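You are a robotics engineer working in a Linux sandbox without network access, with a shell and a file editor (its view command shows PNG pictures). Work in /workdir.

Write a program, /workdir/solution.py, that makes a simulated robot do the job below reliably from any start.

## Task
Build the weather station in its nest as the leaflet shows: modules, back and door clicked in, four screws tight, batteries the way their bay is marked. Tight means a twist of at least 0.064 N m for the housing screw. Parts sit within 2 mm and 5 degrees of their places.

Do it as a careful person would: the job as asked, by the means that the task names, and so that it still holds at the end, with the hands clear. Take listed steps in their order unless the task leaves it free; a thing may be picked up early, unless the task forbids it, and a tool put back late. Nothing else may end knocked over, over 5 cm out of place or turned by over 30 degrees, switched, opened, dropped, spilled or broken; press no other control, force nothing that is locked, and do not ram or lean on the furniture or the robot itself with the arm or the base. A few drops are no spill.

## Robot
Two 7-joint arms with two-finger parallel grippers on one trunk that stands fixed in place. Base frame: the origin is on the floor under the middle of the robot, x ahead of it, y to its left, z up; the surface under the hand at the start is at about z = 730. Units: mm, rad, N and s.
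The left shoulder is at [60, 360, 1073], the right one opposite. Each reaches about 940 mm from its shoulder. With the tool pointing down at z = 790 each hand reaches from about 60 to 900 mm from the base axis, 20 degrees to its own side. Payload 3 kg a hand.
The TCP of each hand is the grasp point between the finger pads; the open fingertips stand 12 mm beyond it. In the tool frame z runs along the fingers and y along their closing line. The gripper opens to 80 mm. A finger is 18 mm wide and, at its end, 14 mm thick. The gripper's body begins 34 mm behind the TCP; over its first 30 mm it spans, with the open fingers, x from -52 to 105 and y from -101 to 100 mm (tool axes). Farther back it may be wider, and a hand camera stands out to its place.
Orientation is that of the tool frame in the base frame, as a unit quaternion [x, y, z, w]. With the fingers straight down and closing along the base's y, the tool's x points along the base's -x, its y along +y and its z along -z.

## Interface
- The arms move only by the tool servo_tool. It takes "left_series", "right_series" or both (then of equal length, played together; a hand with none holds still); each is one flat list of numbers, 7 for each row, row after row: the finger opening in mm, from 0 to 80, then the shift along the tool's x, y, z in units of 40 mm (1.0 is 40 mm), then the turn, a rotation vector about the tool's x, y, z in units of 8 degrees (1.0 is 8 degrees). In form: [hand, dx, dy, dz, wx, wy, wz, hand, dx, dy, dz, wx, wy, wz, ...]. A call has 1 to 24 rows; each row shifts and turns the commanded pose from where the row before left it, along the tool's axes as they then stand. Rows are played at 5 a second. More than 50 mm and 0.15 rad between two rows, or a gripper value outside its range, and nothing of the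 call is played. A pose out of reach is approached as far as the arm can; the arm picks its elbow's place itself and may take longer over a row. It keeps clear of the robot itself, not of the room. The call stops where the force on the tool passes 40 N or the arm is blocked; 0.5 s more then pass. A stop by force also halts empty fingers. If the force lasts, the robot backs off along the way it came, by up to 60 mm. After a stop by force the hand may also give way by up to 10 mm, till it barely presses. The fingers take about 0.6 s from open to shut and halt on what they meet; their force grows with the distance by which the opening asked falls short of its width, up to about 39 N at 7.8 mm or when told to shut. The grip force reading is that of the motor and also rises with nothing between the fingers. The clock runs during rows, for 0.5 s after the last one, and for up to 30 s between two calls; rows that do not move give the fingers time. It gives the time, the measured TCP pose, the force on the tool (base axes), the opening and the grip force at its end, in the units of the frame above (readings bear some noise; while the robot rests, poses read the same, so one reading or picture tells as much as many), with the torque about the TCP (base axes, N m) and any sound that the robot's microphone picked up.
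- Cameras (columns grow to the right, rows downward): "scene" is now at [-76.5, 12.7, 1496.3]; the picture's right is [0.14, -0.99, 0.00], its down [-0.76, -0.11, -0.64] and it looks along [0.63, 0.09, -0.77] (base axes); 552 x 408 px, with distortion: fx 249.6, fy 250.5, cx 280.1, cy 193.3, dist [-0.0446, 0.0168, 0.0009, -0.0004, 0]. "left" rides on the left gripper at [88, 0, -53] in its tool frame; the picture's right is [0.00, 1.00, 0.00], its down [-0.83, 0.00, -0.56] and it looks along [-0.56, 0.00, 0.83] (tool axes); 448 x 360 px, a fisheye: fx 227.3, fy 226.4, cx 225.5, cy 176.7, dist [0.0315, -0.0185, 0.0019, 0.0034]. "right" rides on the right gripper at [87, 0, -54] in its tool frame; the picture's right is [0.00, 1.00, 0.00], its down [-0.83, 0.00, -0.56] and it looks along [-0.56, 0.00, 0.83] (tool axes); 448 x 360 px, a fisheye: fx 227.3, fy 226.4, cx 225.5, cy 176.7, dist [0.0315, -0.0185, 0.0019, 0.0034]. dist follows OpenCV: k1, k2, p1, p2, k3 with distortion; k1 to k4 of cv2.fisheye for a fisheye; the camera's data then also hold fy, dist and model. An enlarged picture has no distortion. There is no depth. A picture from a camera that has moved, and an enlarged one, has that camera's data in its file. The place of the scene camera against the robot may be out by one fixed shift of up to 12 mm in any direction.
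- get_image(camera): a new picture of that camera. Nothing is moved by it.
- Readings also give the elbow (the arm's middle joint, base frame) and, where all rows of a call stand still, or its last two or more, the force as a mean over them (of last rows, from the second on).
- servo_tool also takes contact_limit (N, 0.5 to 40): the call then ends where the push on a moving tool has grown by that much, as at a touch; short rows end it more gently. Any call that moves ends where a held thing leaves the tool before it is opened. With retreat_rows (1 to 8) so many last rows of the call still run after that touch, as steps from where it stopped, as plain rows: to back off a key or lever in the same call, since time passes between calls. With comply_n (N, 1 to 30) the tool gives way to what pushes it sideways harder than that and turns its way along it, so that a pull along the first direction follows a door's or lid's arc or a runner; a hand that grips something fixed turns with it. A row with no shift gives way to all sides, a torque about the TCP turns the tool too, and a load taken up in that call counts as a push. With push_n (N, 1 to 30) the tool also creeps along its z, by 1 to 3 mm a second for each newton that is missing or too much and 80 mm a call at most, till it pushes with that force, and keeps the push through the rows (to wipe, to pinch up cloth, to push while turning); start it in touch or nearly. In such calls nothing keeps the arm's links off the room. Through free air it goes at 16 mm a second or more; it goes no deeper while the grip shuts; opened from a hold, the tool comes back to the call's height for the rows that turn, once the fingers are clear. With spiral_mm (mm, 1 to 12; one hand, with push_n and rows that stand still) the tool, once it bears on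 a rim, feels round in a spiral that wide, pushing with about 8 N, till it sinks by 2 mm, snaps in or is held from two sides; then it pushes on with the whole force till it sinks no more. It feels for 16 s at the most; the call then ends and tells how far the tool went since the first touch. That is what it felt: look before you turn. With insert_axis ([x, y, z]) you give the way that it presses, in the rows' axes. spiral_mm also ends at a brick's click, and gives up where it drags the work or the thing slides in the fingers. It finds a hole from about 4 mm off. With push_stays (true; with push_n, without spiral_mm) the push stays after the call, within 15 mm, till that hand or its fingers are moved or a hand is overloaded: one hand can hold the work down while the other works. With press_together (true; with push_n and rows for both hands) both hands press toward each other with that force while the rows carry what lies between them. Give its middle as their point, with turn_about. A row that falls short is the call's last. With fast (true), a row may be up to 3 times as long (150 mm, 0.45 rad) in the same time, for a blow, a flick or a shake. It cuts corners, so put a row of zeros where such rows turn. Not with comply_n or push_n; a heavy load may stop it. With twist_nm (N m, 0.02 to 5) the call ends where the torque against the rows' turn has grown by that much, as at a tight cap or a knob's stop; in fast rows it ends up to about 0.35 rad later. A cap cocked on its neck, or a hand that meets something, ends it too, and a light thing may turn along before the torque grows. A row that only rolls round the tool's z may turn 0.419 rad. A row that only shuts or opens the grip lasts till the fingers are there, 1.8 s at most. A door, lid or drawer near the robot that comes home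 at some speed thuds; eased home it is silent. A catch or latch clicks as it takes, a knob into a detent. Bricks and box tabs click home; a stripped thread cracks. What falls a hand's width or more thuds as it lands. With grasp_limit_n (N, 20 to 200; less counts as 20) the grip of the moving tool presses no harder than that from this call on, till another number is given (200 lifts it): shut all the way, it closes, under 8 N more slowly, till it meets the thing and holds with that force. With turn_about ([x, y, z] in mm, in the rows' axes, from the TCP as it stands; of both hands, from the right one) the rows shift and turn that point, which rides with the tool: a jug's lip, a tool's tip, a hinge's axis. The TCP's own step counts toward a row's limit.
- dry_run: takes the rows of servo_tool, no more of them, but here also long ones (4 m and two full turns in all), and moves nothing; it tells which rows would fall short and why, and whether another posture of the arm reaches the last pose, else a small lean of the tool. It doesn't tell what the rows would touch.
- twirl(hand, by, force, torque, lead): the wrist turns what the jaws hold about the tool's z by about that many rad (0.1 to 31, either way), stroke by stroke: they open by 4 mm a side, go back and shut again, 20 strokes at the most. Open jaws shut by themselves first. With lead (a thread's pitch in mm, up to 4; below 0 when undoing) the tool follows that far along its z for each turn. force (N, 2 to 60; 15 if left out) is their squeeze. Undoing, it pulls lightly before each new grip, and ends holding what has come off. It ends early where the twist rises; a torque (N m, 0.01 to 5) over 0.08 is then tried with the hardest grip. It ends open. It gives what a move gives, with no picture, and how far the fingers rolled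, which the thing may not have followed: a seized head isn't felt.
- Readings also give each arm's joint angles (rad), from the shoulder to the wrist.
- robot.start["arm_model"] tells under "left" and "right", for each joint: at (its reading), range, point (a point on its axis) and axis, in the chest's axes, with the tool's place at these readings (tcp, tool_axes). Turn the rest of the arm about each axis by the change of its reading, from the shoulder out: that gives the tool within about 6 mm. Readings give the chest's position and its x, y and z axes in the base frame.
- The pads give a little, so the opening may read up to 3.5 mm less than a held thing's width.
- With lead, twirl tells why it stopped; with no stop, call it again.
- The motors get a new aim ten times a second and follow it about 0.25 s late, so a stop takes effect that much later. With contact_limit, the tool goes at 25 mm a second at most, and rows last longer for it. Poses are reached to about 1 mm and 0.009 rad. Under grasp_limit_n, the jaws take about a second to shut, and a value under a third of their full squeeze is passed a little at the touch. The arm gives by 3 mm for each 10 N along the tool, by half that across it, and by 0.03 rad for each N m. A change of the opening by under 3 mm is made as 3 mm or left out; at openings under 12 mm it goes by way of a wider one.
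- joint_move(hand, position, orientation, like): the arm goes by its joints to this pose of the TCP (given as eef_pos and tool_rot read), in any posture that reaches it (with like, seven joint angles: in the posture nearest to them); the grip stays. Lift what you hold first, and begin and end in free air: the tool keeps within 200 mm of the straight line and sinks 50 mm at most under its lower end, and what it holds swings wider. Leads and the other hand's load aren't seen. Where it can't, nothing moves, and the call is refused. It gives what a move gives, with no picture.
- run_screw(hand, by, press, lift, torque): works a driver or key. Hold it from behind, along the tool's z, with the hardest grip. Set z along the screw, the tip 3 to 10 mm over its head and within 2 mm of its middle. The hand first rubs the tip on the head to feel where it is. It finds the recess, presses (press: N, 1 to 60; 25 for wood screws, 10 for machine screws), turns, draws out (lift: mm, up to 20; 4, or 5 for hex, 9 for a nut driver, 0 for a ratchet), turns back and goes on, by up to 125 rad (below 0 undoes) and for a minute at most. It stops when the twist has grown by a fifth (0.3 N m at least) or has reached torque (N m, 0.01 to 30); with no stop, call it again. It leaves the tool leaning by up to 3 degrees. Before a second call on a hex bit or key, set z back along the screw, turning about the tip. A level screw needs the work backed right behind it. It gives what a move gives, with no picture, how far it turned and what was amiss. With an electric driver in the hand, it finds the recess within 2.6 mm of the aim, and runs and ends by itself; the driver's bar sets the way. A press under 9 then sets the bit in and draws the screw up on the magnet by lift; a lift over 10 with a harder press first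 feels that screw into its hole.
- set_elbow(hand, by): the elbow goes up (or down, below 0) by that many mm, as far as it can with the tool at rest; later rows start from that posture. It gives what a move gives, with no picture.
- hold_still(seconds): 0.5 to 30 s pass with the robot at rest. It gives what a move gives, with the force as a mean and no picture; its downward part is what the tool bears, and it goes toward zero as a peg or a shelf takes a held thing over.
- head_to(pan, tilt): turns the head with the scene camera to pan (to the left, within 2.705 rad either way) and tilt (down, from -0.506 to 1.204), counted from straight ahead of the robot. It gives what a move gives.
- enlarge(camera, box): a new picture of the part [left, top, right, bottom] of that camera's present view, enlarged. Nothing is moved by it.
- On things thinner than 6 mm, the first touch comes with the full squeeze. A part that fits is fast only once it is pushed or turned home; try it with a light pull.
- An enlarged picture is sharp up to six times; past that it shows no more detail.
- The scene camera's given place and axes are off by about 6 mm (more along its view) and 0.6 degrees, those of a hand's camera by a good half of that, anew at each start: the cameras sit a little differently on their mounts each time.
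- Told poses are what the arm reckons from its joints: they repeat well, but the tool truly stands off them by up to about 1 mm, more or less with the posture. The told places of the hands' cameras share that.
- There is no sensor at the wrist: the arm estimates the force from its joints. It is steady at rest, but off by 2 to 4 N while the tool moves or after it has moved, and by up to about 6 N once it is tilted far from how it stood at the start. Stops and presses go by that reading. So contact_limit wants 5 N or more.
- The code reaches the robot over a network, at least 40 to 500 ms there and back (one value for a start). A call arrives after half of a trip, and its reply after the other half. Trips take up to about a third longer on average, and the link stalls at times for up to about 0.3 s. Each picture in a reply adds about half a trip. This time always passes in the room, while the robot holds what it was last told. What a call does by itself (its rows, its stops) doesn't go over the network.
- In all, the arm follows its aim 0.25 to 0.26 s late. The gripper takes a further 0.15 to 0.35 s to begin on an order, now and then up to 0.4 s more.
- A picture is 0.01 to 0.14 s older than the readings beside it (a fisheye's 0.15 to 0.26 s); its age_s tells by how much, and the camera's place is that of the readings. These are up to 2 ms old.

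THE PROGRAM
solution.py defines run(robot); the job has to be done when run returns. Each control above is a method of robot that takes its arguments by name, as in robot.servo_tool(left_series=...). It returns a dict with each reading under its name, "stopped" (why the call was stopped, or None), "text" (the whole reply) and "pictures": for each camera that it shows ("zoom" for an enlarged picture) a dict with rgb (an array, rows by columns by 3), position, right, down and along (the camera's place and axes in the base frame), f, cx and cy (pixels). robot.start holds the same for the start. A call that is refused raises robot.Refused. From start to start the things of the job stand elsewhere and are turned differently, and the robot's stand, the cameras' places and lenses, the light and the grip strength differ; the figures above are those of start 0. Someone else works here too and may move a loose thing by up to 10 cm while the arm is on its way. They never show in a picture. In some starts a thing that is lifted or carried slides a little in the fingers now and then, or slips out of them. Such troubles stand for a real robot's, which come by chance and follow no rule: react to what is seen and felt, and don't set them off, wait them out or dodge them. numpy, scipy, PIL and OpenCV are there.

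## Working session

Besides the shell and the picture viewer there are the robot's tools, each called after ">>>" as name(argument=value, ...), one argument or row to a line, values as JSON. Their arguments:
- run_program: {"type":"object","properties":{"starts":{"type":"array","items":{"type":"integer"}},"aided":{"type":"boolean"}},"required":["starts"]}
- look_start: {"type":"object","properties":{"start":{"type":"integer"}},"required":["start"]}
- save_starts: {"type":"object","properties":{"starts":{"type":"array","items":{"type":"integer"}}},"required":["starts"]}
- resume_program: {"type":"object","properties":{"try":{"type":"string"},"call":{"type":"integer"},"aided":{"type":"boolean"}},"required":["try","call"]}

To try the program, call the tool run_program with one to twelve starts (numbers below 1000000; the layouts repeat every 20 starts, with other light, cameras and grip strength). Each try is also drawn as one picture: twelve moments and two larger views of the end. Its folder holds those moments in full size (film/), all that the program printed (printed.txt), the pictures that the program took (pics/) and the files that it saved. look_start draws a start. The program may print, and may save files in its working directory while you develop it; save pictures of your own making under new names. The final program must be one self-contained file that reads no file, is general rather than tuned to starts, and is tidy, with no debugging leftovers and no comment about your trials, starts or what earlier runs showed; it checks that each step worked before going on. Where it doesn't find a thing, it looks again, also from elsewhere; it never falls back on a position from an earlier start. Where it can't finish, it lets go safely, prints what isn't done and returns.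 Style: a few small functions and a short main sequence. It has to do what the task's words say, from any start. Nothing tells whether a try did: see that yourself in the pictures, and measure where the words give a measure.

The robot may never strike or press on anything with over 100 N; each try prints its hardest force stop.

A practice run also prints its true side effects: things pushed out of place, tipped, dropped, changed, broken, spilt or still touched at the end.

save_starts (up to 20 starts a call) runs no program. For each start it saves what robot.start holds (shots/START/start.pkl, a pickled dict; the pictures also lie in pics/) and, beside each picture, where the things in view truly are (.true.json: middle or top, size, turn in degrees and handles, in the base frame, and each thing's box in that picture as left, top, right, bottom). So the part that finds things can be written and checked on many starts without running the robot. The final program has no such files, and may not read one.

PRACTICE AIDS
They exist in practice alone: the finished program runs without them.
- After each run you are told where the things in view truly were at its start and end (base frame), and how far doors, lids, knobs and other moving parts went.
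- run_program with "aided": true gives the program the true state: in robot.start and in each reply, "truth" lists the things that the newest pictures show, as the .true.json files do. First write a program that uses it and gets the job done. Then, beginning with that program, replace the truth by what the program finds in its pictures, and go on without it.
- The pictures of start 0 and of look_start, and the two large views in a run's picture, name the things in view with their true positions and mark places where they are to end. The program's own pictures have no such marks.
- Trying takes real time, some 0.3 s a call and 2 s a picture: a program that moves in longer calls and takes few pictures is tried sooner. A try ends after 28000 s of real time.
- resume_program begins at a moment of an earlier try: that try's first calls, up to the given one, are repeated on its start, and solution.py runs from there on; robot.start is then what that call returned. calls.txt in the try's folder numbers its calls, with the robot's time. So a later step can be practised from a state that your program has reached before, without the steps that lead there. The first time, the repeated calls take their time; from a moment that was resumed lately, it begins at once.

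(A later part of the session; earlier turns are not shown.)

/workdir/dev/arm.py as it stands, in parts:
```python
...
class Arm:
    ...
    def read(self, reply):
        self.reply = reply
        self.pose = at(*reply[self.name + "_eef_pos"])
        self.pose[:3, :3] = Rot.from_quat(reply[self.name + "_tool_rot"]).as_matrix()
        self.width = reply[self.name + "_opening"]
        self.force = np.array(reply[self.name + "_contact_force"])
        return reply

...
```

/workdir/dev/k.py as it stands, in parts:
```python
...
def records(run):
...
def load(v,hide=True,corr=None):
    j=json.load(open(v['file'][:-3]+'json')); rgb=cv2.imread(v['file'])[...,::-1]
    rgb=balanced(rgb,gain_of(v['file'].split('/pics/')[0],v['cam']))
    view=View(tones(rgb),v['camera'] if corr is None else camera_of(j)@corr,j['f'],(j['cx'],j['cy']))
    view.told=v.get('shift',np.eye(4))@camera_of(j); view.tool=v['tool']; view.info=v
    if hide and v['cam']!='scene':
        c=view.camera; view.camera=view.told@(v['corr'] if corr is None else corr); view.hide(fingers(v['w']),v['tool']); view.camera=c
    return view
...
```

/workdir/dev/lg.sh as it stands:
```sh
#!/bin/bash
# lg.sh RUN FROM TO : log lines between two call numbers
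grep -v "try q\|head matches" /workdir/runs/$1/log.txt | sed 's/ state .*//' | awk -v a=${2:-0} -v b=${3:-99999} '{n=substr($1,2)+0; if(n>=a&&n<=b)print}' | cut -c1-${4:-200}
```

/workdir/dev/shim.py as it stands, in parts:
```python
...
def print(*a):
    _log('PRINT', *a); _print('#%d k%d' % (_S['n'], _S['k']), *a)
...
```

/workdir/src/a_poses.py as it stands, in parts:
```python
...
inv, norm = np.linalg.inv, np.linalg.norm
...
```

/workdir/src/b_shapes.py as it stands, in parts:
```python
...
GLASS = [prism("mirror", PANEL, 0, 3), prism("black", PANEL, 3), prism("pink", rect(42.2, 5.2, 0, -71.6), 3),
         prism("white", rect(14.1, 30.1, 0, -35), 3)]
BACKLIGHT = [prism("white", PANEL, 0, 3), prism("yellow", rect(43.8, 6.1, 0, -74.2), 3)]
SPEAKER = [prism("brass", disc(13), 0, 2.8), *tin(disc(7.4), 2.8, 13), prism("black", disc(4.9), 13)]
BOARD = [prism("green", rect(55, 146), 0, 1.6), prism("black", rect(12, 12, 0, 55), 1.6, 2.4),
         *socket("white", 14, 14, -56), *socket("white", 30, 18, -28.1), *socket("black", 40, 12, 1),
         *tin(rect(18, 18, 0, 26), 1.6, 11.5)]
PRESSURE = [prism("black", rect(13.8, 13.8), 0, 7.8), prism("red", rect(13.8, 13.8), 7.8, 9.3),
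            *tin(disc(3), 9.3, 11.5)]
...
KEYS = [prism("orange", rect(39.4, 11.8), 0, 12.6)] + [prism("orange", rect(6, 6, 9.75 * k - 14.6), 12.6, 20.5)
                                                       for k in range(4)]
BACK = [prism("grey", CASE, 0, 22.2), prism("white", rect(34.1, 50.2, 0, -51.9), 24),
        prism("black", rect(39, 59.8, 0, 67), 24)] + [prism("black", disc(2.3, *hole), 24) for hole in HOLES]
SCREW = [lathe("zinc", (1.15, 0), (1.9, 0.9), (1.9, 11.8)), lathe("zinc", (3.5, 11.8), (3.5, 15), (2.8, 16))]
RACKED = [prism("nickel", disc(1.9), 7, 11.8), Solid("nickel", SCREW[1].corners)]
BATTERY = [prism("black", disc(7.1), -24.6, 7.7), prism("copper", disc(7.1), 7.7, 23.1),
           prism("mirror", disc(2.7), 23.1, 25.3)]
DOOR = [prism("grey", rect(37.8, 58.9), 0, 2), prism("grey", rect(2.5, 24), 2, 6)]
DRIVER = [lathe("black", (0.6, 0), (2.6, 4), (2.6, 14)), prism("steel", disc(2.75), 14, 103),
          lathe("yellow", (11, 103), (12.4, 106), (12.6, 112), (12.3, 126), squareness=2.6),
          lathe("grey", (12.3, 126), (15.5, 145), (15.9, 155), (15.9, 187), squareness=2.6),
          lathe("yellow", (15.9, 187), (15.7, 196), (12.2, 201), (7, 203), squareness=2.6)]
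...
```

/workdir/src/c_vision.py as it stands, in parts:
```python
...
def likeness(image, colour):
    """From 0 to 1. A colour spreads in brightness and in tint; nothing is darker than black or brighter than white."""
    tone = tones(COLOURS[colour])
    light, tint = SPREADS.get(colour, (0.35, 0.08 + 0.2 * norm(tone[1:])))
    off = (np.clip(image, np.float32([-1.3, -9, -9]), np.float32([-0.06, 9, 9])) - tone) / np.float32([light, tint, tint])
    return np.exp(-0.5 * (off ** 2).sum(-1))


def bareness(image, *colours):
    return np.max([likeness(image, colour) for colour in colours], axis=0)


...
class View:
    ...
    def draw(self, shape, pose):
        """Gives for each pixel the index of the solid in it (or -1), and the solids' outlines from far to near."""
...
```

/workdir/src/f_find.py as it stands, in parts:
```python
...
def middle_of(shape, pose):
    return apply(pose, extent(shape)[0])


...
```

View /workdir/dev/m.png

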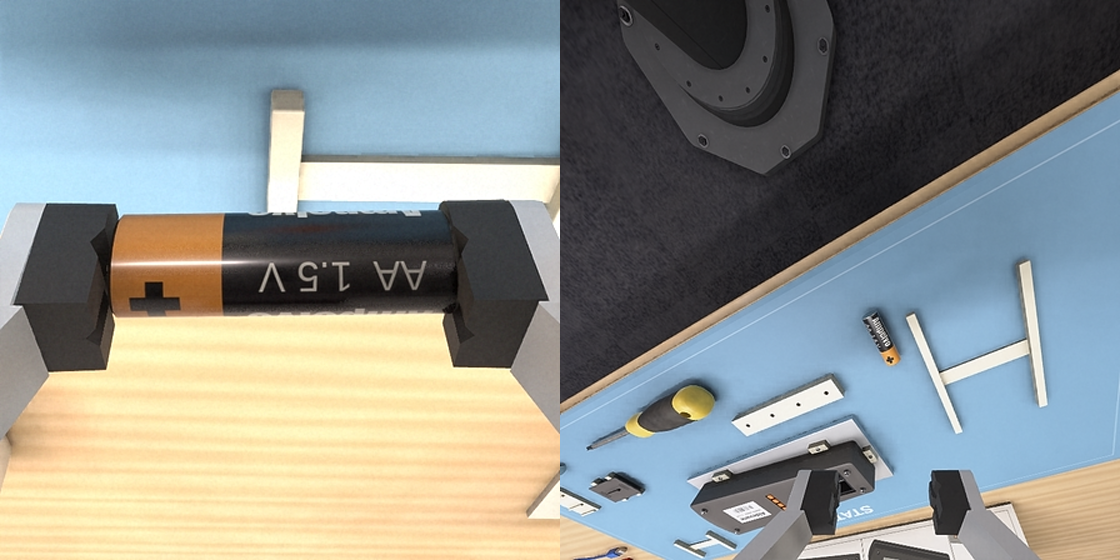

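```bash
cd /workdir && dev/lg.sh 057_start300 1270 1300 215 | cut -c1-200; cat > dev/idset.py <<'E'
exec(open('/workdir/dev/k.py').read())
TR = dict(GLASS='display glass', BACKLIGHT='backlight panel', SPEAKER='speaker', BOARD='main board', PRESSURE='pressure module',
             RADIO='radio module', KEYS='key block', BACK='back housing', SCREW='housing screw', BATTERY='copper battery', DOOR='battery door', DRIVER='screwdriver', RACKED='housing screw')
def idset(pat):
    for d in sorted(glob.glob('/workdir/runs/'+pat)):
        if not os.path.exists(d+'/keep.pkl'): continue
        for r in records(os.path.basename(d)):
            if r['who']!='identify' or not all(v['file'] for v in r['views']): continue
            shape=globals()[r['name']]; m=middle_of(shape,r['result'][0])
            T=[t for t in r['truth'] if TR[r['name']] in t['name'] and 'rest' not in t['name']]
            r['err']=min([norm(np.array(t['centre'])-m) for t in T]+[999]); r['shape']=shape
            yield r
E
cat > dev/t2.py <<'E'
exec(open('/workdir/dev/idset.py').read())
import collections
C=collections.Counter()
for r in idset('05[0-7]*'):
    C[r['name'], 'pos' if r['err']<6 else 'near' if r['err']<25 else 'neg', r['result'][1]>.5]+=1
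for k in sorted(C): print(k,C[k])
E
python3 dev/t2.py
```

```text
#1270 2017s   lower right left 0.7 err [-0.2 -0.7 -0.2] [-0.1 -0.   0.1] [468.4 -12.7 930. ] lean[90.1  0.5] yaw90 F [-3.0, 0.1, 0.2]
#1271 2018s   gripped right screwdriver pass w 26.6 slip [-0.2  0.   0.8] [-0.  0.  0.]
#1283 2036s   lower right left 4.3 err [ 0.1 -0.1  4.5] [ 0.1  0.1 -0.1] [417.8  14.8 754.8] lean[-0.2  8.3] yaw90 F [-2.6, 0.3, 3.7]
#1284 2038s     servo_tool right  [418.0, 15.0, 754.6] F [-2.9, -0.4, -0.1] T [-0.12, -0.23, 0.03] stops so far: 1, the hardest at 40 N | stopped in row 1 (right hand): the force on the tool passed it
#1287 2042s   hand matches 0.21[413. -10.] 0.12[521.  43.] 0.10[521.  32.] 0.09[511.  29.]
#1295 2055s   identify right DRIVER s0.00 q0.65 [ 411.5 -107.3  744. ] lean[-86.4   0.8] yaw170.5 TRUE d=[ 1.5  1.  -2.7] yaw-92.0 tilt22
#1295 2055s   identify right DRIVER s0.21 q0.91 [ 410.  -107.4  746.6] lean[-87.3   1.6] yaw170.7 TRUE d=[ 0.9  1.  -1.6] yaw-92.0 tilt22
#1297 2064s     joint_move right  [378.0, -520.0, 950.2] F [-0.8, 0.8, 0.1] T [-0.22, -0.08, 0.12] stops so far: 1, the hardest at 40 N
#1299 2068s MOUNT 12 battery
('BACK', 'near', np.False_) 4
('BACK', 'neg', np.False_) 11
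('BACK', 'pos', np.True_) 63
('BACKLIGHT', 'pos', np.True_) 66
('BATTERY', 'near', np.False_) 43
('BATTERY', 'near', np.True_) 6
('BATTERY', 'neg', np.False_) 129
('BATTERY', 'neg', np.True_) 8
('BATTERY', 'pos', np.False_) 13
('BATTERY', 'pos', np.True_) 68
('BOARD', 'pos', np.True_) 23
('DOOR', 'pos', np.True_) 21
('DRIVER', 'pos', np.False_) 8
('DRIVER', 'pos', np.True_) 131
('GLASS', 'neg', np.False_) 8
('GLASS', 'pos', np.True_) 35
('KEYS', 'near', np.False_) 5
('KEYS', 'near', np.True_) 13
('KEYS', 'neg', np.False_) 3
('KEYS', 'neg', np.True_) 3
('KEYS', 'pos', np.False_) 2
('KEYS', 'pos', np.True_) 56
('PRESSURE', 'near', np.False_) 19
('PRESSURE', 'near', np.True_) 1
('PRESSURE', 'neg', np.False_) 2
('PRESSURE', 'pos', np.False_) 9
('PRESSURE', 'pos', np.True_) 57
('RACKED', 'near', np.False_) 70
('RACKED', 'near', np.True_) 2
('RACKED', 'neg', np.False_) 18
('RACKED', 'pos', np.False_) 9
('RACKED', 'pos', np.True_) 40
('RADIO', 'near', np.False_) 1
('RADIO', 'neg', np.False_) 6
('RADIO', 'pos', np.True_) 47
('SCREW', 'near', np.False_) 76
('SCREW', 'near', np.True_) 13
('SCREW', 'neg', np.False_) 53
('SCREW', 'neg', np.True_) 1
('SCREW', 'pos', np.False_) 27
('SCREW', 'pos', np.True_) 245
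('SPEAKER', 'pos', np.True_) 23
```

```bash
cd /workdir && cat > dev/t2.py <<'E'
exec(open('/workdir/dev/idset.py').read())
def stats(views, shape, pose):
    px={}
    for view in views:
        colours=np.array([s.colour for s in shape]+[''])[view.draw(shape,pose)[0]]
        for c in set(s.colour for s in shape)-{'mirror'}:
            m=(colours==c)&np.isfinite(view.image[...,0]); px.setdefault(c,[]).append(view.image[m])
    out={}
    for c,p in px.items():
        p=np.vstack(p)
        if len(p)>30: out[c]=(len(p),np.mean(likeness(p,c)>bareness(p,'mat','wood')),np.mean(likeness(p,c)>.1),np.mean(likeness(p,c)))
    return out
R=[]
for r in idset('05[0-7]*'):
    if r['result'][1]<.36 or r['name'] in ('SCREW','RACKED'): continue
    R.append((r['name'],r['run'],r['n'],r['err'],r['result'][1],stats([load(v) for v in r['views']],r['shape'],r['result'][0])))
pickle.dump(R,open('/workdir/dev/t2.pkl','wb'))
E
time python3 dev/t2.py; cat > dev/t3.py <<'E'
import pickle,numpy as np
R=pickle.load(open('/workdir/dev/t2.pkl','rb'))
for name in sorted(set(r[0] for r in R)):
  for lab,f in (('pos',lambda e:e<6),('near',lambda e:6<=e<25),('neg',lambda e:e>=25)):
    S=[r for r in R if r[0]==name and f(r[3])]
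    if not S: continue
    cols=sorted(set(c for r in S for c in r[5]))
    s=''
    for c in cols:
        a=np.array([r[5][c][1:] for r in S if c in r[5]])
        s+=' %s A%s B%s'%(c,np.percentile(a[:,0],[0,10,50,100]).round(2),np.percentile(a[:,1],[0,10,50,100]).round(2))
    print(name,lab,len(S),'q',np.percentile([r[4] for r in S],[0,10,50,100]).round(2),s)
E
python3 dev/t3.py | sed 's/  */ /g'
```

```text
BACK pos 63 q [0.76 0.81 0.84 1.05] black A[0.99 0.99 1. 1. ] B[0.84 0.85 0.88 0.94] grey A[0.96 0.97 0.98 1. ] B[0.9 0.92 0.97 1. ] white A[0.88 0.9 0.93 0.98] B[0.57 0.61 0.76 0.91]
BACKLIGHT pos 66 q [0.78 0.81 0.95 1.15] white A[0.99 0.99 0.99 1. ] B[0.89 0.98 0.98 0.99] yellow A[0.9 0.92 0.96 0.97] B[0.84 0.89 0.91 0.98]
BATTERY pos 78 q [0.4 0.49 0.82 0.99] black A[0.76 0.9 0.96 1. ] B[0.6 0.65 0.72 0.87] copper A[0.85 0.9 0.96 1. ] B[0.47 0.71 0.82 0.91]
BATTERY near 36 q [0.36 0.38 0.41 0.68] black A[0.95 0.97 0.99 1. ] B[0.68 0.75 0.88 0.95] copper A[0.98 0.98 0.99 1. ] B[0.08 0.15 0.62 0.79]
BATTERY neg 60 q [0.36 0.37 0.42 0.63] black A[0.43 0.67 0.99 1. ] B[0.06 0.29 0.86 0.98] copper A[0.09 0.2 0.76 1. ] B[0. 0. 0.47 1. ]
BOARD pos 23 q [0.76 0.79 0.83 1. ] black A[1. 1. 1. 1.] B[0.91 0.93 0.95 0.97] green A[0.97 0.98 0.98 0.99] B[0.75 0.77 0.81 0.89] steel A[1. 1. 1. 1.] B[0.94 0.96 0.97 0.98] white A[0.71 0.77 0.84 0.92] B[0.34 0.36 0.46 0.64]
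DOOR pos 21 q [0.88 0.99 1.03 1.07] grey A[0.99 0.99 0.99 1. ] B[0.98 0.98 0.98 1. ]
DRIVER pos 139 q [0.43 0.63 0.77 0.91] black A[0.88 0.94 0.97 1. ] B[0.79 0.92 0.96 1. ] grey A[0.93 0.97 0.98 0.99] B[0.9 0.93 0.95 0.97] steel A[0.72 0.79 0.82 0.91] B[0.67 0.74 0.79 0.89] yellow A[0.89 0.9 0.93 0.96] B[0.77 0.81 0.89 0.94]
GLASS pos 35 q [0.82 0.84 0.95 1.1 ] black A[0.97 0.98 1. 1. ] B[0.83 0.84 0.89 0.92] pink A[1. 1. 1. 1.] B[0.95 0.95 0.97 0.99] white A[0.82 0.85 0.93 0.99] B[0.54 0.66 0.79 0.9 ]
GLASS neg 4 q [0.37 0.38 0.39 0.42] black A[0.77 0.77 0.78 0.79] B[0.45 0.45 0.47 0.49] pink A[0.75 0.75 0.76 0.78] B[0.62 0.62 0.66 0.7 ] white A[0.78 0.78 0.8 0.81] B[0.69 0.69 0.71 0.73]
KEYS pos 58 q [0.44 0.59 0.97 1.14] orange A[0.73 0.99 0.99 1. ] B[0.66 0.79 0.96 0.99]
KEYS near 18 q [0.45 0.48 0.66 1.06] orange A[0.73 0.74 0.98 1. ] B[0.24 0.68 0.85 0.98]
KEYS neg 6 q [0.38 0.41 0.48 0.61] orange A[0.33 0.38 0.43 0.8 ] B[0.23 0.27 0.41 0.44]
PRESSURE pos 60 q [0.45 0.87 0.94 1.15] black A[0.69 0.94 0.96 0.99] B[0.21 0.9 0.97 1. ] red A[0.08 0.95 1. 1. ] B[0.03 0.58 0.96 1. ] steel A[0.24 0.74 0.82 1. ] B[0. 0.42 0.77 0.82]
PRESSURE near 11 q [0.37 0.38 0.46 0.51] black A[0.01 0.04 0.58 0.76] B[0. 0.01 0.27 0.47] red A[0.64 0.64 0.86 0.93] B[0.55 0.62 0.76 0.88] steel A[0. 0.18 0.71 0.9 ] B[0. 0. 0.65 0.85]
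PRESSURE neg 1 q [0.38 0.38 0.38 0.38] black A[1. 1. 1. 1.] B[0.85 0.85 0.85 0.85] red A[1. 1. 1. 1.] B[0. 0. 0. 0.]
RADIO pos 47 q [0.51 0.89 0.99 1.15] black A[0.9 0.92 0.97 0.99] B[0.22 0.94 0.98 1. ] blue A[0.5 0.99 0.99 1. ] B[0.24 0.91 0.99 1. ] steel A[0.9 0.92 0.94 0.96] B[0.89 0.9 0.91 0.95]
RADIO neg 2 q [0.36 0.36 0.37 0.37] black A[0.82 0.83 0.88 0.94] B[0.48 0.49 0.52 0.56] blue A[0.74 0.75 0.8 0.87] B[0. 0.05 0.27 0.54] steel A[0.71 0.72 0.74 0.77] B[0.33 0.37 0.51 0.7 ]
SPEAKER pos 23 q [0.76 0.82 0.87 1.05] black A[0.98 1. 1. 1. ] B[0.85 0.91 0.94 0.98] brass A[0.23 0.29 0.76 0.95] B[0.77 0.79 0.85 0.94] steel A[0.97 0.98 0.98 0.99] B[0.96 0.97 0.98 0.99]
real	1m52.526s
user	1m21.720s
sys	0m6.149s
```

```bash
cd /workdir && wc -l src/*.py && cat src/a_*.py src/b_*.py src/c_*.py
```

```text
   73 src/a_poses.py
   98 src/b_shapes.py
  284 src/c_vision.py
  107 src/d_parts.py
  285 src/e_robot.py
  182 src/f_find.py
  277 src/g_handle.py
  151 src/h_job.py
 1457 total
import contextlib
import copy
import itertools
from dataclasses import dataclass

import cv2
import numpy as np
from scipy.ndimage import gaussian_filter1d
from scipy.spatial.transform import Rotation

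inv, norm = np.linalg.inv, np.linalg.norm


class Trouble(Exception):
    """A step did not work out, and may be tried again."""


class Lost(Exception):
    """The job can't go on."""


# ------------------------------------------------- poses: 4x4, in mm and degrees

def at(x=0.0, y=0.0, z=0.0):
    T = np.eye(4)
    T[:3, 3] = x, y, z
    return T


def turn(x=0.0, y=0.0, z=0.0):
    """A rotation, given by its rotation vector."""
    T = np.eye(4)
    T[:3, :3] = Rotation.from_rotvec([x, y, z], degrees=True).as_matrix()
    return T


def nudge(six):
    return at(*six[:3]) @ turn(*six[3:])


def rotvec(T):
    return Rotation.from_matrix(T[:3, :3]).as_rotvec(degrees=True)


def apply(T, points):
    return np.asarray(points, float) @ T[:3, :3].T + T[:3, 3]


def wrap(angle, middle=0.0):
    return (angle - middle + 180) % 360 - 180 + middle


def lean_and_yaw(T):
    """Splits a rotation into a yaw and a following lean about a level axis."""
    axis = np.cross([0, 0, 1], T[:3, 2])
    lean = axis / (norm(axis) + 1e-9) * np.degrees(np.arctan2(norm(axis), T[2, 2]))
    rest = turn(*-lean) @ T
    return lean, np.degrees(np.arctan2(rest[1, 0], rest[0, 0]))


def yaw_of(tool):
    return lean_and_yaw(tool @ DOWN)[1]


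def hand_at(point, yaw):
    """The tool pointing down; at yaw 0 it closes along y, its camera toward the robot."""
    return at(*point) @ turn(z=yaw) @ DOWN


DOWN = turn(y=180)
UP = np.array([0.0, 0.0, 1.0])


# ------------------------------------------------- what things look like
# A shape is a list of convex solids of one colour each. Its frame is the station's (y along
# it toward the battery bay, z up), with the origin in the middle of its underside.

COLOURS = dict(black=(44, 44, 46), grey=(90, 88, 89), white=(213, 215, 216), steel=(144, 146, 147),
               brass=(172, 170, 149), copper=(184, 134, 85), orange=(137, 79, 46), red=(166, 80, 79),
               pink=(230, 173, 189), yellow=(230, 186, 92), green=(48, 100, 63), blue=(54, 77, 144),
               zinc=(112, 118, 130), nickel=(125, 123, 120), cream=(216, 212, 200), mat=(125, 162, 195),
               wood=(218, 190, 152), mirror=(np.nan,) * 3)
SPREADS = dict(black=(0.3, 0.25), white=(0.2, 0.08), nickel=(0.22, 0.1), cream=(0.16, 0.08), mat=(0.4, 0.065),
               wood=(0.4, 0.065))
BENCH = "mat", "wood", "cream"


@dataclass
class Solid:
    colour: str
    corners: np.ndarray


def prism(colour, outline, *levels):
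    return Solid(colour, np.array([(x, y, z) for z in levels for x, y in outline], float))


def lathe(colour, *rings, squareness=2.0):
    """A round solid, or a squarish one, through rings of (radius, z)."""
    section = np.array(disc(1)) / norm(disc(1), squareness, axis=1, keepdims=True)
    return Solid(colour, np.array([(x, y, z) for radius, z in rings for x, y in radius * section]))


def tin(outline, bottom, top):
    """A metal body: its sides mirror what is near, so only its top has a known look."""
    return [prism("mirror", outline, bottom, top), prism("steel", outline, top)]


def rect(width, length, x=0.0, y=0.0):
    return [(x + i * width / 2, y + j * length / 2) for i in (-1, 1) for j in (-1, 1)]


def disc(radius, x=0.0, y=0.0):
    return [(x + radius * np.cos(a), y + radius * np.sin(a)) for a in np.arange(24) * np.pi / 12]


def mirrored(half):
    return [(side * x, y) for x, y in half for side in (-1, 1)]


def socket(colour, width, length, y):
    """The four walls on the board round a module of this size."""
    walls = [rect(width + 4, 1.5, 0, y + side * (length / 2 + 1.25)) for side in (-1, 1)]
    walls += [rect(1.5, length + 4, side * (width / 2 + 1.25), y) for side in (-1, 1)]
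    return [prism(colour, wall, 1.6, 5.3) for wall in walls]


def corners_of(shape):
    return np.vstack([solid.corners for solid in shape])


HOLES = [(-28, -96), (28, -96), (-18, 106), (18, 106)]
CASE = mirrored([(6, -117.4), (17, -116.1), (29, -113.4), (40.5, -109.3), (42.3, -106.3), (29.3, 112.2),
                 (28.2, 116.2), (23, 117.5)])
PANEL = mirrored([(24.9, -76.8), (17.4, 76.8)])

FRONT = ([prism("grey", CASE, 3, 13.7)] + [prism("grey", disc(3.8, *hole), 14, 31.9) for hole in HOLES]
         + [prism("yellow", disc(2.85, *hole), 31.9) for hole in HOLES])
NEST = [prism("white", rect(111, 259), -2.6, 0)] + FRONT
GLASS = [prism("mirror", PANEL, 0, 3), prism("black", PANEL, 3), prism("pink", rect(42.2, 5.2, 0, -71.6), 3),
         prism("white", rect(14.1, 30.1, 0, -35), 3)]
BACKLIGHT = [prism("white", PANEL, 0, 3), prism("yellow", rect(43.8, 6.1, 0, -74.2), 3)]
SPEAKER = [prism("brass", disc(13), 0, 2.8), *tin(disc(7.4), 2.8, 13), prism("black", disc(4.9), 13)]
BOARD = [prism("green", rect(55, 146), 0, 1.6), prism("black", rect(12, 12, 0, 55), 1.6, 2.4),
         *socket("white", 14, 14, -56), *socket("white", 30, 18, -28.1), *socket("black", 40, 12, 1),
         *tin(rect(18, 18, 0, 26), 1.6, 11.5)]
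PRESSURE = [prism("black", rect(13.8, 13.8), 0, 7.8), prism("red", rect(13.8, 13.8), 7.8, 9.3),
            *tin(disc(3), 9.3, 11.5)]
RADIO = [prism("black", rect(29.8, 17.8), 0, 6.2), prism("blue", rect(29.8, 17.8), 6.2, 7.7),
         *tin(rect(11, 10, -6.5), 7.7, 10.8), prism("mirror", rect(6, 17, 9), 7.7, 14)]
KEYS = [prism("orange", rect(39.4, 11.8), 0, 12.6)] + [prism("orange", rect(6, 6, 9.75 * k - 14.6), 12.6, 20.5)
                                                       for k in range(4)]
BACK = [prism("grey", CASE, 0, 22.2), prism("white", rect(34.1, 50.2, 0, -51.9), 24),
        prism("black", rect(39, 59.8, 0, 67), 24)] + [prism("black", disc(2.3, *hole), 24) for hole in HOLES]
SCREW = [lathe("zinc", (1.15, 0), (1.9, 0.9), (1.9, 11.8)), lathe("zinc", (3.5, 11.8), (3.5, 15), (2.8, 16))]
RACKED = [prism("nickel", disc(1.9), 7, 11.8), Solid("nickel", SCREW[1].corners)]
BATTERY = [prism("black", disc(7.1), -24.6, 7.7), prism("copper", disc(7.1), 7.7, 23.1),
           prism("mirror", disc(2.7), 23.1, 25.3)]
DOOR = [prism("grey", rect(37.8, 58.9), 0, 2), prism("grey", rect(2.5, 24), 2, 6)]
DRIVER = [lathe("black", (0.6, 0), (2.6, 4), (2.6, 14)), prism("steel", disc(2.75), 14, 103),
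          lathe("yellow", (11, 103), (12.4, 106), (12.6, 112), (12.3, 126), squareness=2.6),
          lathe("grey", (12.3, 126), (15.5, 145), (15.9, 155), (15.9, 187), squareness=2.6),
          lathe("yellow", (15.9, 187), (15.7, 196), (12.2, 201), (7, 203), squareness=2.6)]


def fingers(opening):
    """What the hand itself hides from its camera, in the tool frame."""
    pads = [rect(19, 16, 0, side * (opening / 2 + 7.5)) for side in (-1, 1)]
    arms = [rect(24, 36, 0, side * (opening / 2 + 23)) for side in (-1, 1)]
    return ([prism("black", pad, -8, 12.5) for pad in pads] + [prism("steel", arm, -34, -6) for arm in arms]
            + [prism("steel", rect(40, 200), -40, -33)])
# ------------------------------------------------- seeing

def tones(rgb):
    """Log brightness and two colour contrasts, which a change of light alters little."""
    r, g, b = np.moveaxis(np.log(np.asarray(rgb, np.float32) / 255 + 0.1), -1, 0)
    return np.stack([(r + g + b) / 3, r - g, (r + g) / 2 - b], -1)


def likeness(image, colour):
    """From 0 to 1. A colour spreads in brightness and in tint; nothing is darker than black or brighter than white."""
    tone = tones(COLOURS[colour])
    light, tint = SPREADS.get(colour, (0.35, 0.08 + 0.2 * norm(tone[1:])))
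    off = (np.clip(image, np.float32([-1.3, -9, -9]), np.float32([-0.06, 9, 9])) - tone) / np.float32([light, tint, tint])
    return np.exp(-0.5 * (off ** 2).sum(-1))


def bareness(image, *colours):
    return np.max([likeness(image, colour) for colour in colours], axis=0)


def balance(rgb):
    """The gains that make the mat, the bluest large thing in a picture, look as it should."""
    mat = rgb[tones(rgb)[..., 2] <= np.percentile(tones(rgb)[..., 2], 3)]
    for _ in range(2):
        mat = rgb[likeness(tones(rgb * (COLOURS["mat"] / np.median(mat, axis=0))), "mat") > 0.5]
    return COLOURS["mat"] / np.median(mat, axis=0)


def balanced(rgb, gain):
    """A colour channel that was driven to its limit is taken to be as bright as any."""
    return np.where(rgb > 245, (rgb * gain).max(-1, keepdims=True), rgb * gain)


def patch(middle, half, grain):
    """A level, square grid of points."""
    offsets = np.arange(-int(half / grain), int(half / grain) + 1) * grain
    return np.dstack(np.broadcast_arrays(offsets, -offsets[:, None], 0)) + middle


class View:
    """A pinhole picture with the pose of its camera; what can't be seen in it is NaN."""

    def __init__(self, image, camera, f, centre):
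        self.image, self.camera, self.f, self.centre = image, camera, f, np.array(centre)

    def project(self, points, camera=None):
        seen = apply(inv(self.camera if camera is None else camera), points)
        return seen[..., :2] / np.maximum(seen[..., 2:], 5) * self.f + self.centre

    def grain_at(self, points):
        """Millimetres a pixel at that one of the points which is most in view."""
        middlemost = norm(self.project(points) - np.array(self.image.shape[1::-1]) / 2, axis=1).argmin()
        return max(apply(inv(self.camera), points[middlemost])[2], 50) / self.f

    def sample(self, pixels):
        return cv2.remap(self.image, pixels.astype(np.float32), None, cv2.INTER_LINEAR, borderValue=(np.nan,) * 3)

    def draw(self, shape, pose):
        """Gives for each pixel the index of the solid in it (or -1), and the solids' outlines from far to near."""
        level = apply(inv(pose), self.camera[:3, 3])[2]
        away = [max(solid.corners[:, 2].min() - level, level - solid.corners[:, 2].max()) for solid in shape]
        index, outlines = np.full(self.image.shape[:2], -1, np.int16), {}
        for k in np.argsort(np.negative(away), kind="stable"):
            pixels = self.project(apply(pose, shape[k].corners)).astype(np.float32)
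            hull = cv2.convexHull(pixels, returnPoints=False)[:, 0]
            cv2.fillConvexPoly(index, np.rint(pixels[hull] * 16).astype(np.int32), int(k), shift=4)
            outlines[k] = shape[k].corners[hull]
        return index, outlines

    def hide(self, shape, pose):
        hidden = (self.draw(shape, pose)[0] >= 0).astype(np.uint8)
        self.image[cv2.dilate(hidden, np.ones((5, 5))) > 0] = np.nan

    def from_above(self, middle, half, grain):
        """The view redrawn true to scale (grain in mm a pixel) for the level square round middle."""
        grid, n = patch(middle, half, grain), int(half / grain)
        dx, dy, height = self.camera[:3, 3] - middle
        camera = at(*self.camera[:3, 3]) @ turn(x=180)
        return View(self.sample(self.project(grid)), camera, height / grain, (n + dx / grain, n - dy / grain))


def extent(shape):
    """The middle of a shape and its radius about it."""
    corners = corners_of(shape)
    middle = (corners.min(0) + corners.max(0)) / 2
    return middle, norm(corners - middle, axis=1).max()


def is_long(shape):
    return extent(shape)[1] > 45


def is_tiny(shape):
    return extent(shape)[1] < 10


def resemblance(like, index, shape):
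    """For each place in the likeness maps: how well all colours of the drawn shape stand out there, and
    its silhouette from the bare bench."""
    around = cv2.dilate((index >= 0).astype(np.uint8), np.ones((7, 7))) > 0

    def contrast(image, mask):
        stencil = mask / mask.sum() - (around & ~mask) / (around & ~mask).sum()
        return np.maximum(cv2.matchTemplate(image, np.float32(stencil), cv2.TM_CCORR), 0)

    colours = np.array([solid.colour for solid in shape] + [""])[index]
    masks = {colour: colours == colour for colour in set(like) - {"mirror"} if (colours == colour).sum() > 24}
    weights = {colour: mask.sum() ** 0.3 for colour, mask in masks.items()}
    mean = sum(weights[c] * np.log(contrast(like[c], masks[c]) + 0.04) for c in masks) / sum(weights.values())
    return np.cbrt(np.exp(2 * mean) * (contrast(like["thing"], index >= 0) + 0.15))


def search(view, shape, poses, reach):
    """Slides the shape level by up to reach from each of the poses; gives (score, pose) of the best places."""
    middle, radius = extent(shape)
    spot, grain = apply(poses[0], middle), max(radius / 22, 0.55)
    small, large = view.from_above(spot, 26 * grain, grain), view.from_above(spot, reach + 26 * grain, grain)
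    like = {solid.colour: np.nan_to_num(likeness(large.image, solid.colour)) for solid in shape}
    like["thing"] = np.nan_to_num(1 - bareness(large.image, *BENCH[:2 if "white" in like else 3]))
    scores = np.array([resemblance(like, small.draw(shape, pose)[0], shape) for pose in poses])
    best, half = scores.max(0), len(scores[0]) // 2
    rows, columns = np.nonzero((best == cv2.dilate(best, np.ones((31, 31)))) & (best > 0.17))
    return [(best[r, c], at((c - half) * grain, (half - r) * grain) @ poses[scores[:, r, c].argmax()])
            for r, c in zip(rows, columns)]


def aloneness(view, shape, pose):
    """The share of bare bench in a band just outside the shape.

    A tiny one must instead stand out from a band that is even, whatever it lies on."""
    outside = view.draw(shape, pose)[0] < 0
    gap = cv2.distanceTransform(np.uint8(outside), cv2.DIST_L2, 3) * view.grain_at(apply(pose, corners_of(shape)))
    band = view.image[(abs(gap - 2.5) < 1) & np.isfinite(view.image[..., 0])]
    if not len(band) or outside.all():
        return 0.0
    if not is_tiny(shape):
        return np.mean(bareness(band, *BENCH) > 0.3)
    ground = np.median(band, axis=0)
    return (np.mean(norm((band - ground) / (0.25, 0.06, 0.06), axis=1) < 1)
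            * np.mean(norm((view.image[~outside] - ground) / (0.15, 0.06, 0.06), axis=1) > 1))


def outline_points(view, shape, pose, spacing):
    """Points on the visible outlines, with their outward normals and the tones expected on either side."""
    index, outlines = view.draw(shape, pose)
    points, tangents, owners = [], [], []
    for k, corners in outlines.items():
        if shape[k].colour != "mirror":
            loop = np.vstack([corners, corners[:1]])
            steps = np.diff(loop, axis=0)
            way = np.r_[0, np.cumsum(norm(steps, axis=1))]
            marks = np.arange(spacing / 2, way[-1], spacing)
            points.append(np.stack([np.interp(marks, way, axis) for axis in loop.T], 1))
            tangents.append(steps[np.searchsorted(way, marks) - 1])
            owners += [k] * len(marks)
    points, owners = np.vstack(points), np.array(owners, int)
    pixels = view.project(apply(pose, points))
    along = view.project(apply(pose, points + np.vstack(tangents) / 1000)) - pixels
    normals = along[:, ::-1] * [1, -1] / (norm(along, axis=1, keepdims=True) + 1e-9)
    inside, outside = (index[tuple(np.clip(np.rint(pixels + s * normals), 0, np.array(index.shape[::-1]) - 1)
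                                   .astype(int).T[::-1])] for s in (-1.5, 2))
    order = np.r_[np.argsort(list(outlines)), -1]
    tone = np.vstack([tones([COLOURS[solid.colour] for solid in shape]), [np.nan] * 3])
    keep = (inside == owners) & (order[outside] < order[owners]) & (tone[outside] != tone[owners]).any(1)
    return points[keep], normals[keep], tone[owners][keep], tone[outside][keep]


@dataclass
class Edges:
    """Points of a shape, and the lines in a picture on which they were found."""
    view: View
    points: np.ndarray
    normals: np.ndarray
    found: np.ndarray
    grain: float
    sought: int

    def misfit(self, pose, camera=None):
        return ((self.view.project(apply(pose, self.points), camera) - self.found) * self.normals).sum(1) * self.grain


def find_edges(view, shape, pose, reach):
    """Looks up to reach mm to either side of the shape's outlines for the step in tone that belongs there."""
    grain = view.grain_at(apply(pose, corners_of(shape)))
    points, normals, inside, outside = outline_points(view, shape, pose, 4 * grain)
    if not len(points):
        return Edges(view, points, normals, normals, grain, 0)
    span = int(reach / grain) + 4
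    across, pixels = np.arange(-span, span + 1), view.project(apply(pose, points))
    lines = pixels[:, None] + across[:, None] * normals[:, None]
    profiles = sum(view.sample(lines + s * normals[:, None, ::-1] * [1, -1]) for s in (-1.3, 0, 1.3)) / 3
    seen = np.isfinite(profiles[:, span - 3:span + 4]).all((1, 2))
    contrast = np.where(np.isnan(outside), profiles[:, -3:].mean(1), outside) - inside
    contrast /= norm(contrast, axis=1, keepdims=True) + 1e-6
    slope = np.nan_to_num((gaussian_filter1d(profiles, 1, axis=1, order=1, truncate=2.5) * contrast[:, None]).sum(2))
    left, mid, right = slope[:, :-2], slope[:, 1:-1], slope[:, 2:]
    foreign = np.nan_to_num(norm(np.roll(profiles, 3, axis=1) - inside[:, None], axis=2), nan=1)
    trust = np.exp(-(across / span) ** 2) / (1 + (2 * foreign) ** 2)
    merit = (mid > left) * (mid >= right) * (mid > 0.02) * np.sqrt(abs(mid)) * trust[:, 1:-1]
    rows = np.nonzero(seen & (merit.max(1) > 0))[0]
    peak = rows, merit[rows].argmax(1)
    offset = across[1:-1][peak[1]] + (right - left)[peak] / (4 * mid - 2 * left - 2 * right)[peak]
    return Edges(view, points[rows], normals[rows], pixels[rows] + offset[:, None] * normals[rows], grain, seen.sum())


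def solve(misfits, start, freedom, reach):
    """Least squares in which stray misfits count little, and each picture as much as twelve good to 0.15 mm."""
    for _ in range(4):
        now = misfits(start)
        weights = np.hstack([np.sqrt(12 / max(len(m), 50) / (1 + (4 * m / reach) ** 2)) / 0.15 for m in now])
        slopes = [(np.hstack(misfits(start + step)) - np.hstack(now)) / 0.001 for step in np.eye(len(start)) * 0.001]
        start = start - np.linalg.lstsq(np.vstack([(slopes * weights).T, np.diag(1 / freedom)]),
                                        np.r_[np.hstack(now) * weights, start / freedom], rcond=None)[0]
    return start


def fit(views, shape, guess, freedom, reaches=(4, 3, 2, 1.2, 0.8, 0.8)):
    """The pose whose outlines suit the views best, and the share of them that is really seen there.

    freedom tells how far the guess may be out in base x, y, z and about them."""
    pivot = at(*apply(guess, extent(shape)[0]))
    six = np.zeros(6)

    def posed(six):
        return pivot @ nudge(six) @ inv(pivot) @ guess

    for reach in reaches:
        edges = [find_edges(view, shape, posed(six), reach) for view in views]
        six = solve(lambda six: [e.misfit(posed(six)) for e in edges], six, freedom, reach)
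    hits = sum((abs(e.misfit(posed(six))) < 0.25 + e.grain / 2).sum() for e in edges)
    return posed(six), hits / max(sum(e.sought for e in edges), 20)


def best_fit(views, shape, guesses, freedom):
    """The fit from the first guess that turns out well; a later one must be clearly better to count."""
    best = guesses[0], 0.0
    for guess in guesses:
        if best[1] < 0.65 and (new := fit(views, shape, guess, freedom))[1] > best[1] + 0.08:
            best = new
    return best


def best_match(view, shape, poses, reach):
    if not (matches := search(view, shape, poses, reach)):
        raise Trouble("it is not to be seen")
    return max(matches, key=lambda match: match[0])[1]


def share_of(views, points, *colours):
    """The share of these points that some view shows in one of the colours, or that none shows at all."""
    shown = np.vstack([view.sample(view.project(points)[None]) for view in views])
    return 1 - np.mean(np.fmax.reduce(bareness(shown, *colours)) < 0.3)


def find_inserts(view, station):
    """The station's brass inserts, each taken to be the middle of the yellow within 17 mm of where it should be."""
    points, found = [], []
    for hole in HOLES:
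        pixels = view.project(apply(station, patch((*hole, 32), 17, 0.5)))
        yellow = view.sample(pixels)[..., 2] > 0.4
        if yellow.sum() > 15:
            points += [(*hole, 32)] * 2
            found += [np.median(pixels[yellow], axis=0)] * 2
    normals = np.tile(np.eye(2), (len(points) // 2, 1))
    return Edges(view, np.reshape(points, (-1, 3)), normals, np.reshape(found, (-1, 2)), 150 / view.f, 0)


def calibrate(views, station):
    """The correction to a hand camera's told pose, and the station's pose, from views all round the station."""
    told = [view.camera for view in views]
    freedom = np.array([5, 5, 5, 0.4, 0.4, 0.4, 20, 20, 0.01, 0.1, 0.1, 5])
    twelve = np.zeros(12)

    def misfits(twelve):
        return [e.misfit(station @ nudge(twelve[6:]), camera @ nudge(twelve[:6])) for e, camera in zip(edges, told)]

    for count, reach in [(4, 40), (8, 20), (12, 10), (12, 5), (12, 1.5), (12, 1.2), (12, 0.8)]:
        pose = station @ nudge(twelve[6:])
        for view, camera in zip(views, told):
            view.camera = camera @ nudge(twelve[:6])
        edges = [find_inserts(view, pose) if reach > 2 else find_edges(view, FRONT, pose, reach)
                 for view in views[:count]]
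        twelve = solve(misfits, twelve, freedom, reach)
    return nudge(twelve[:6]), station @ nudge(twelve[6:])
```

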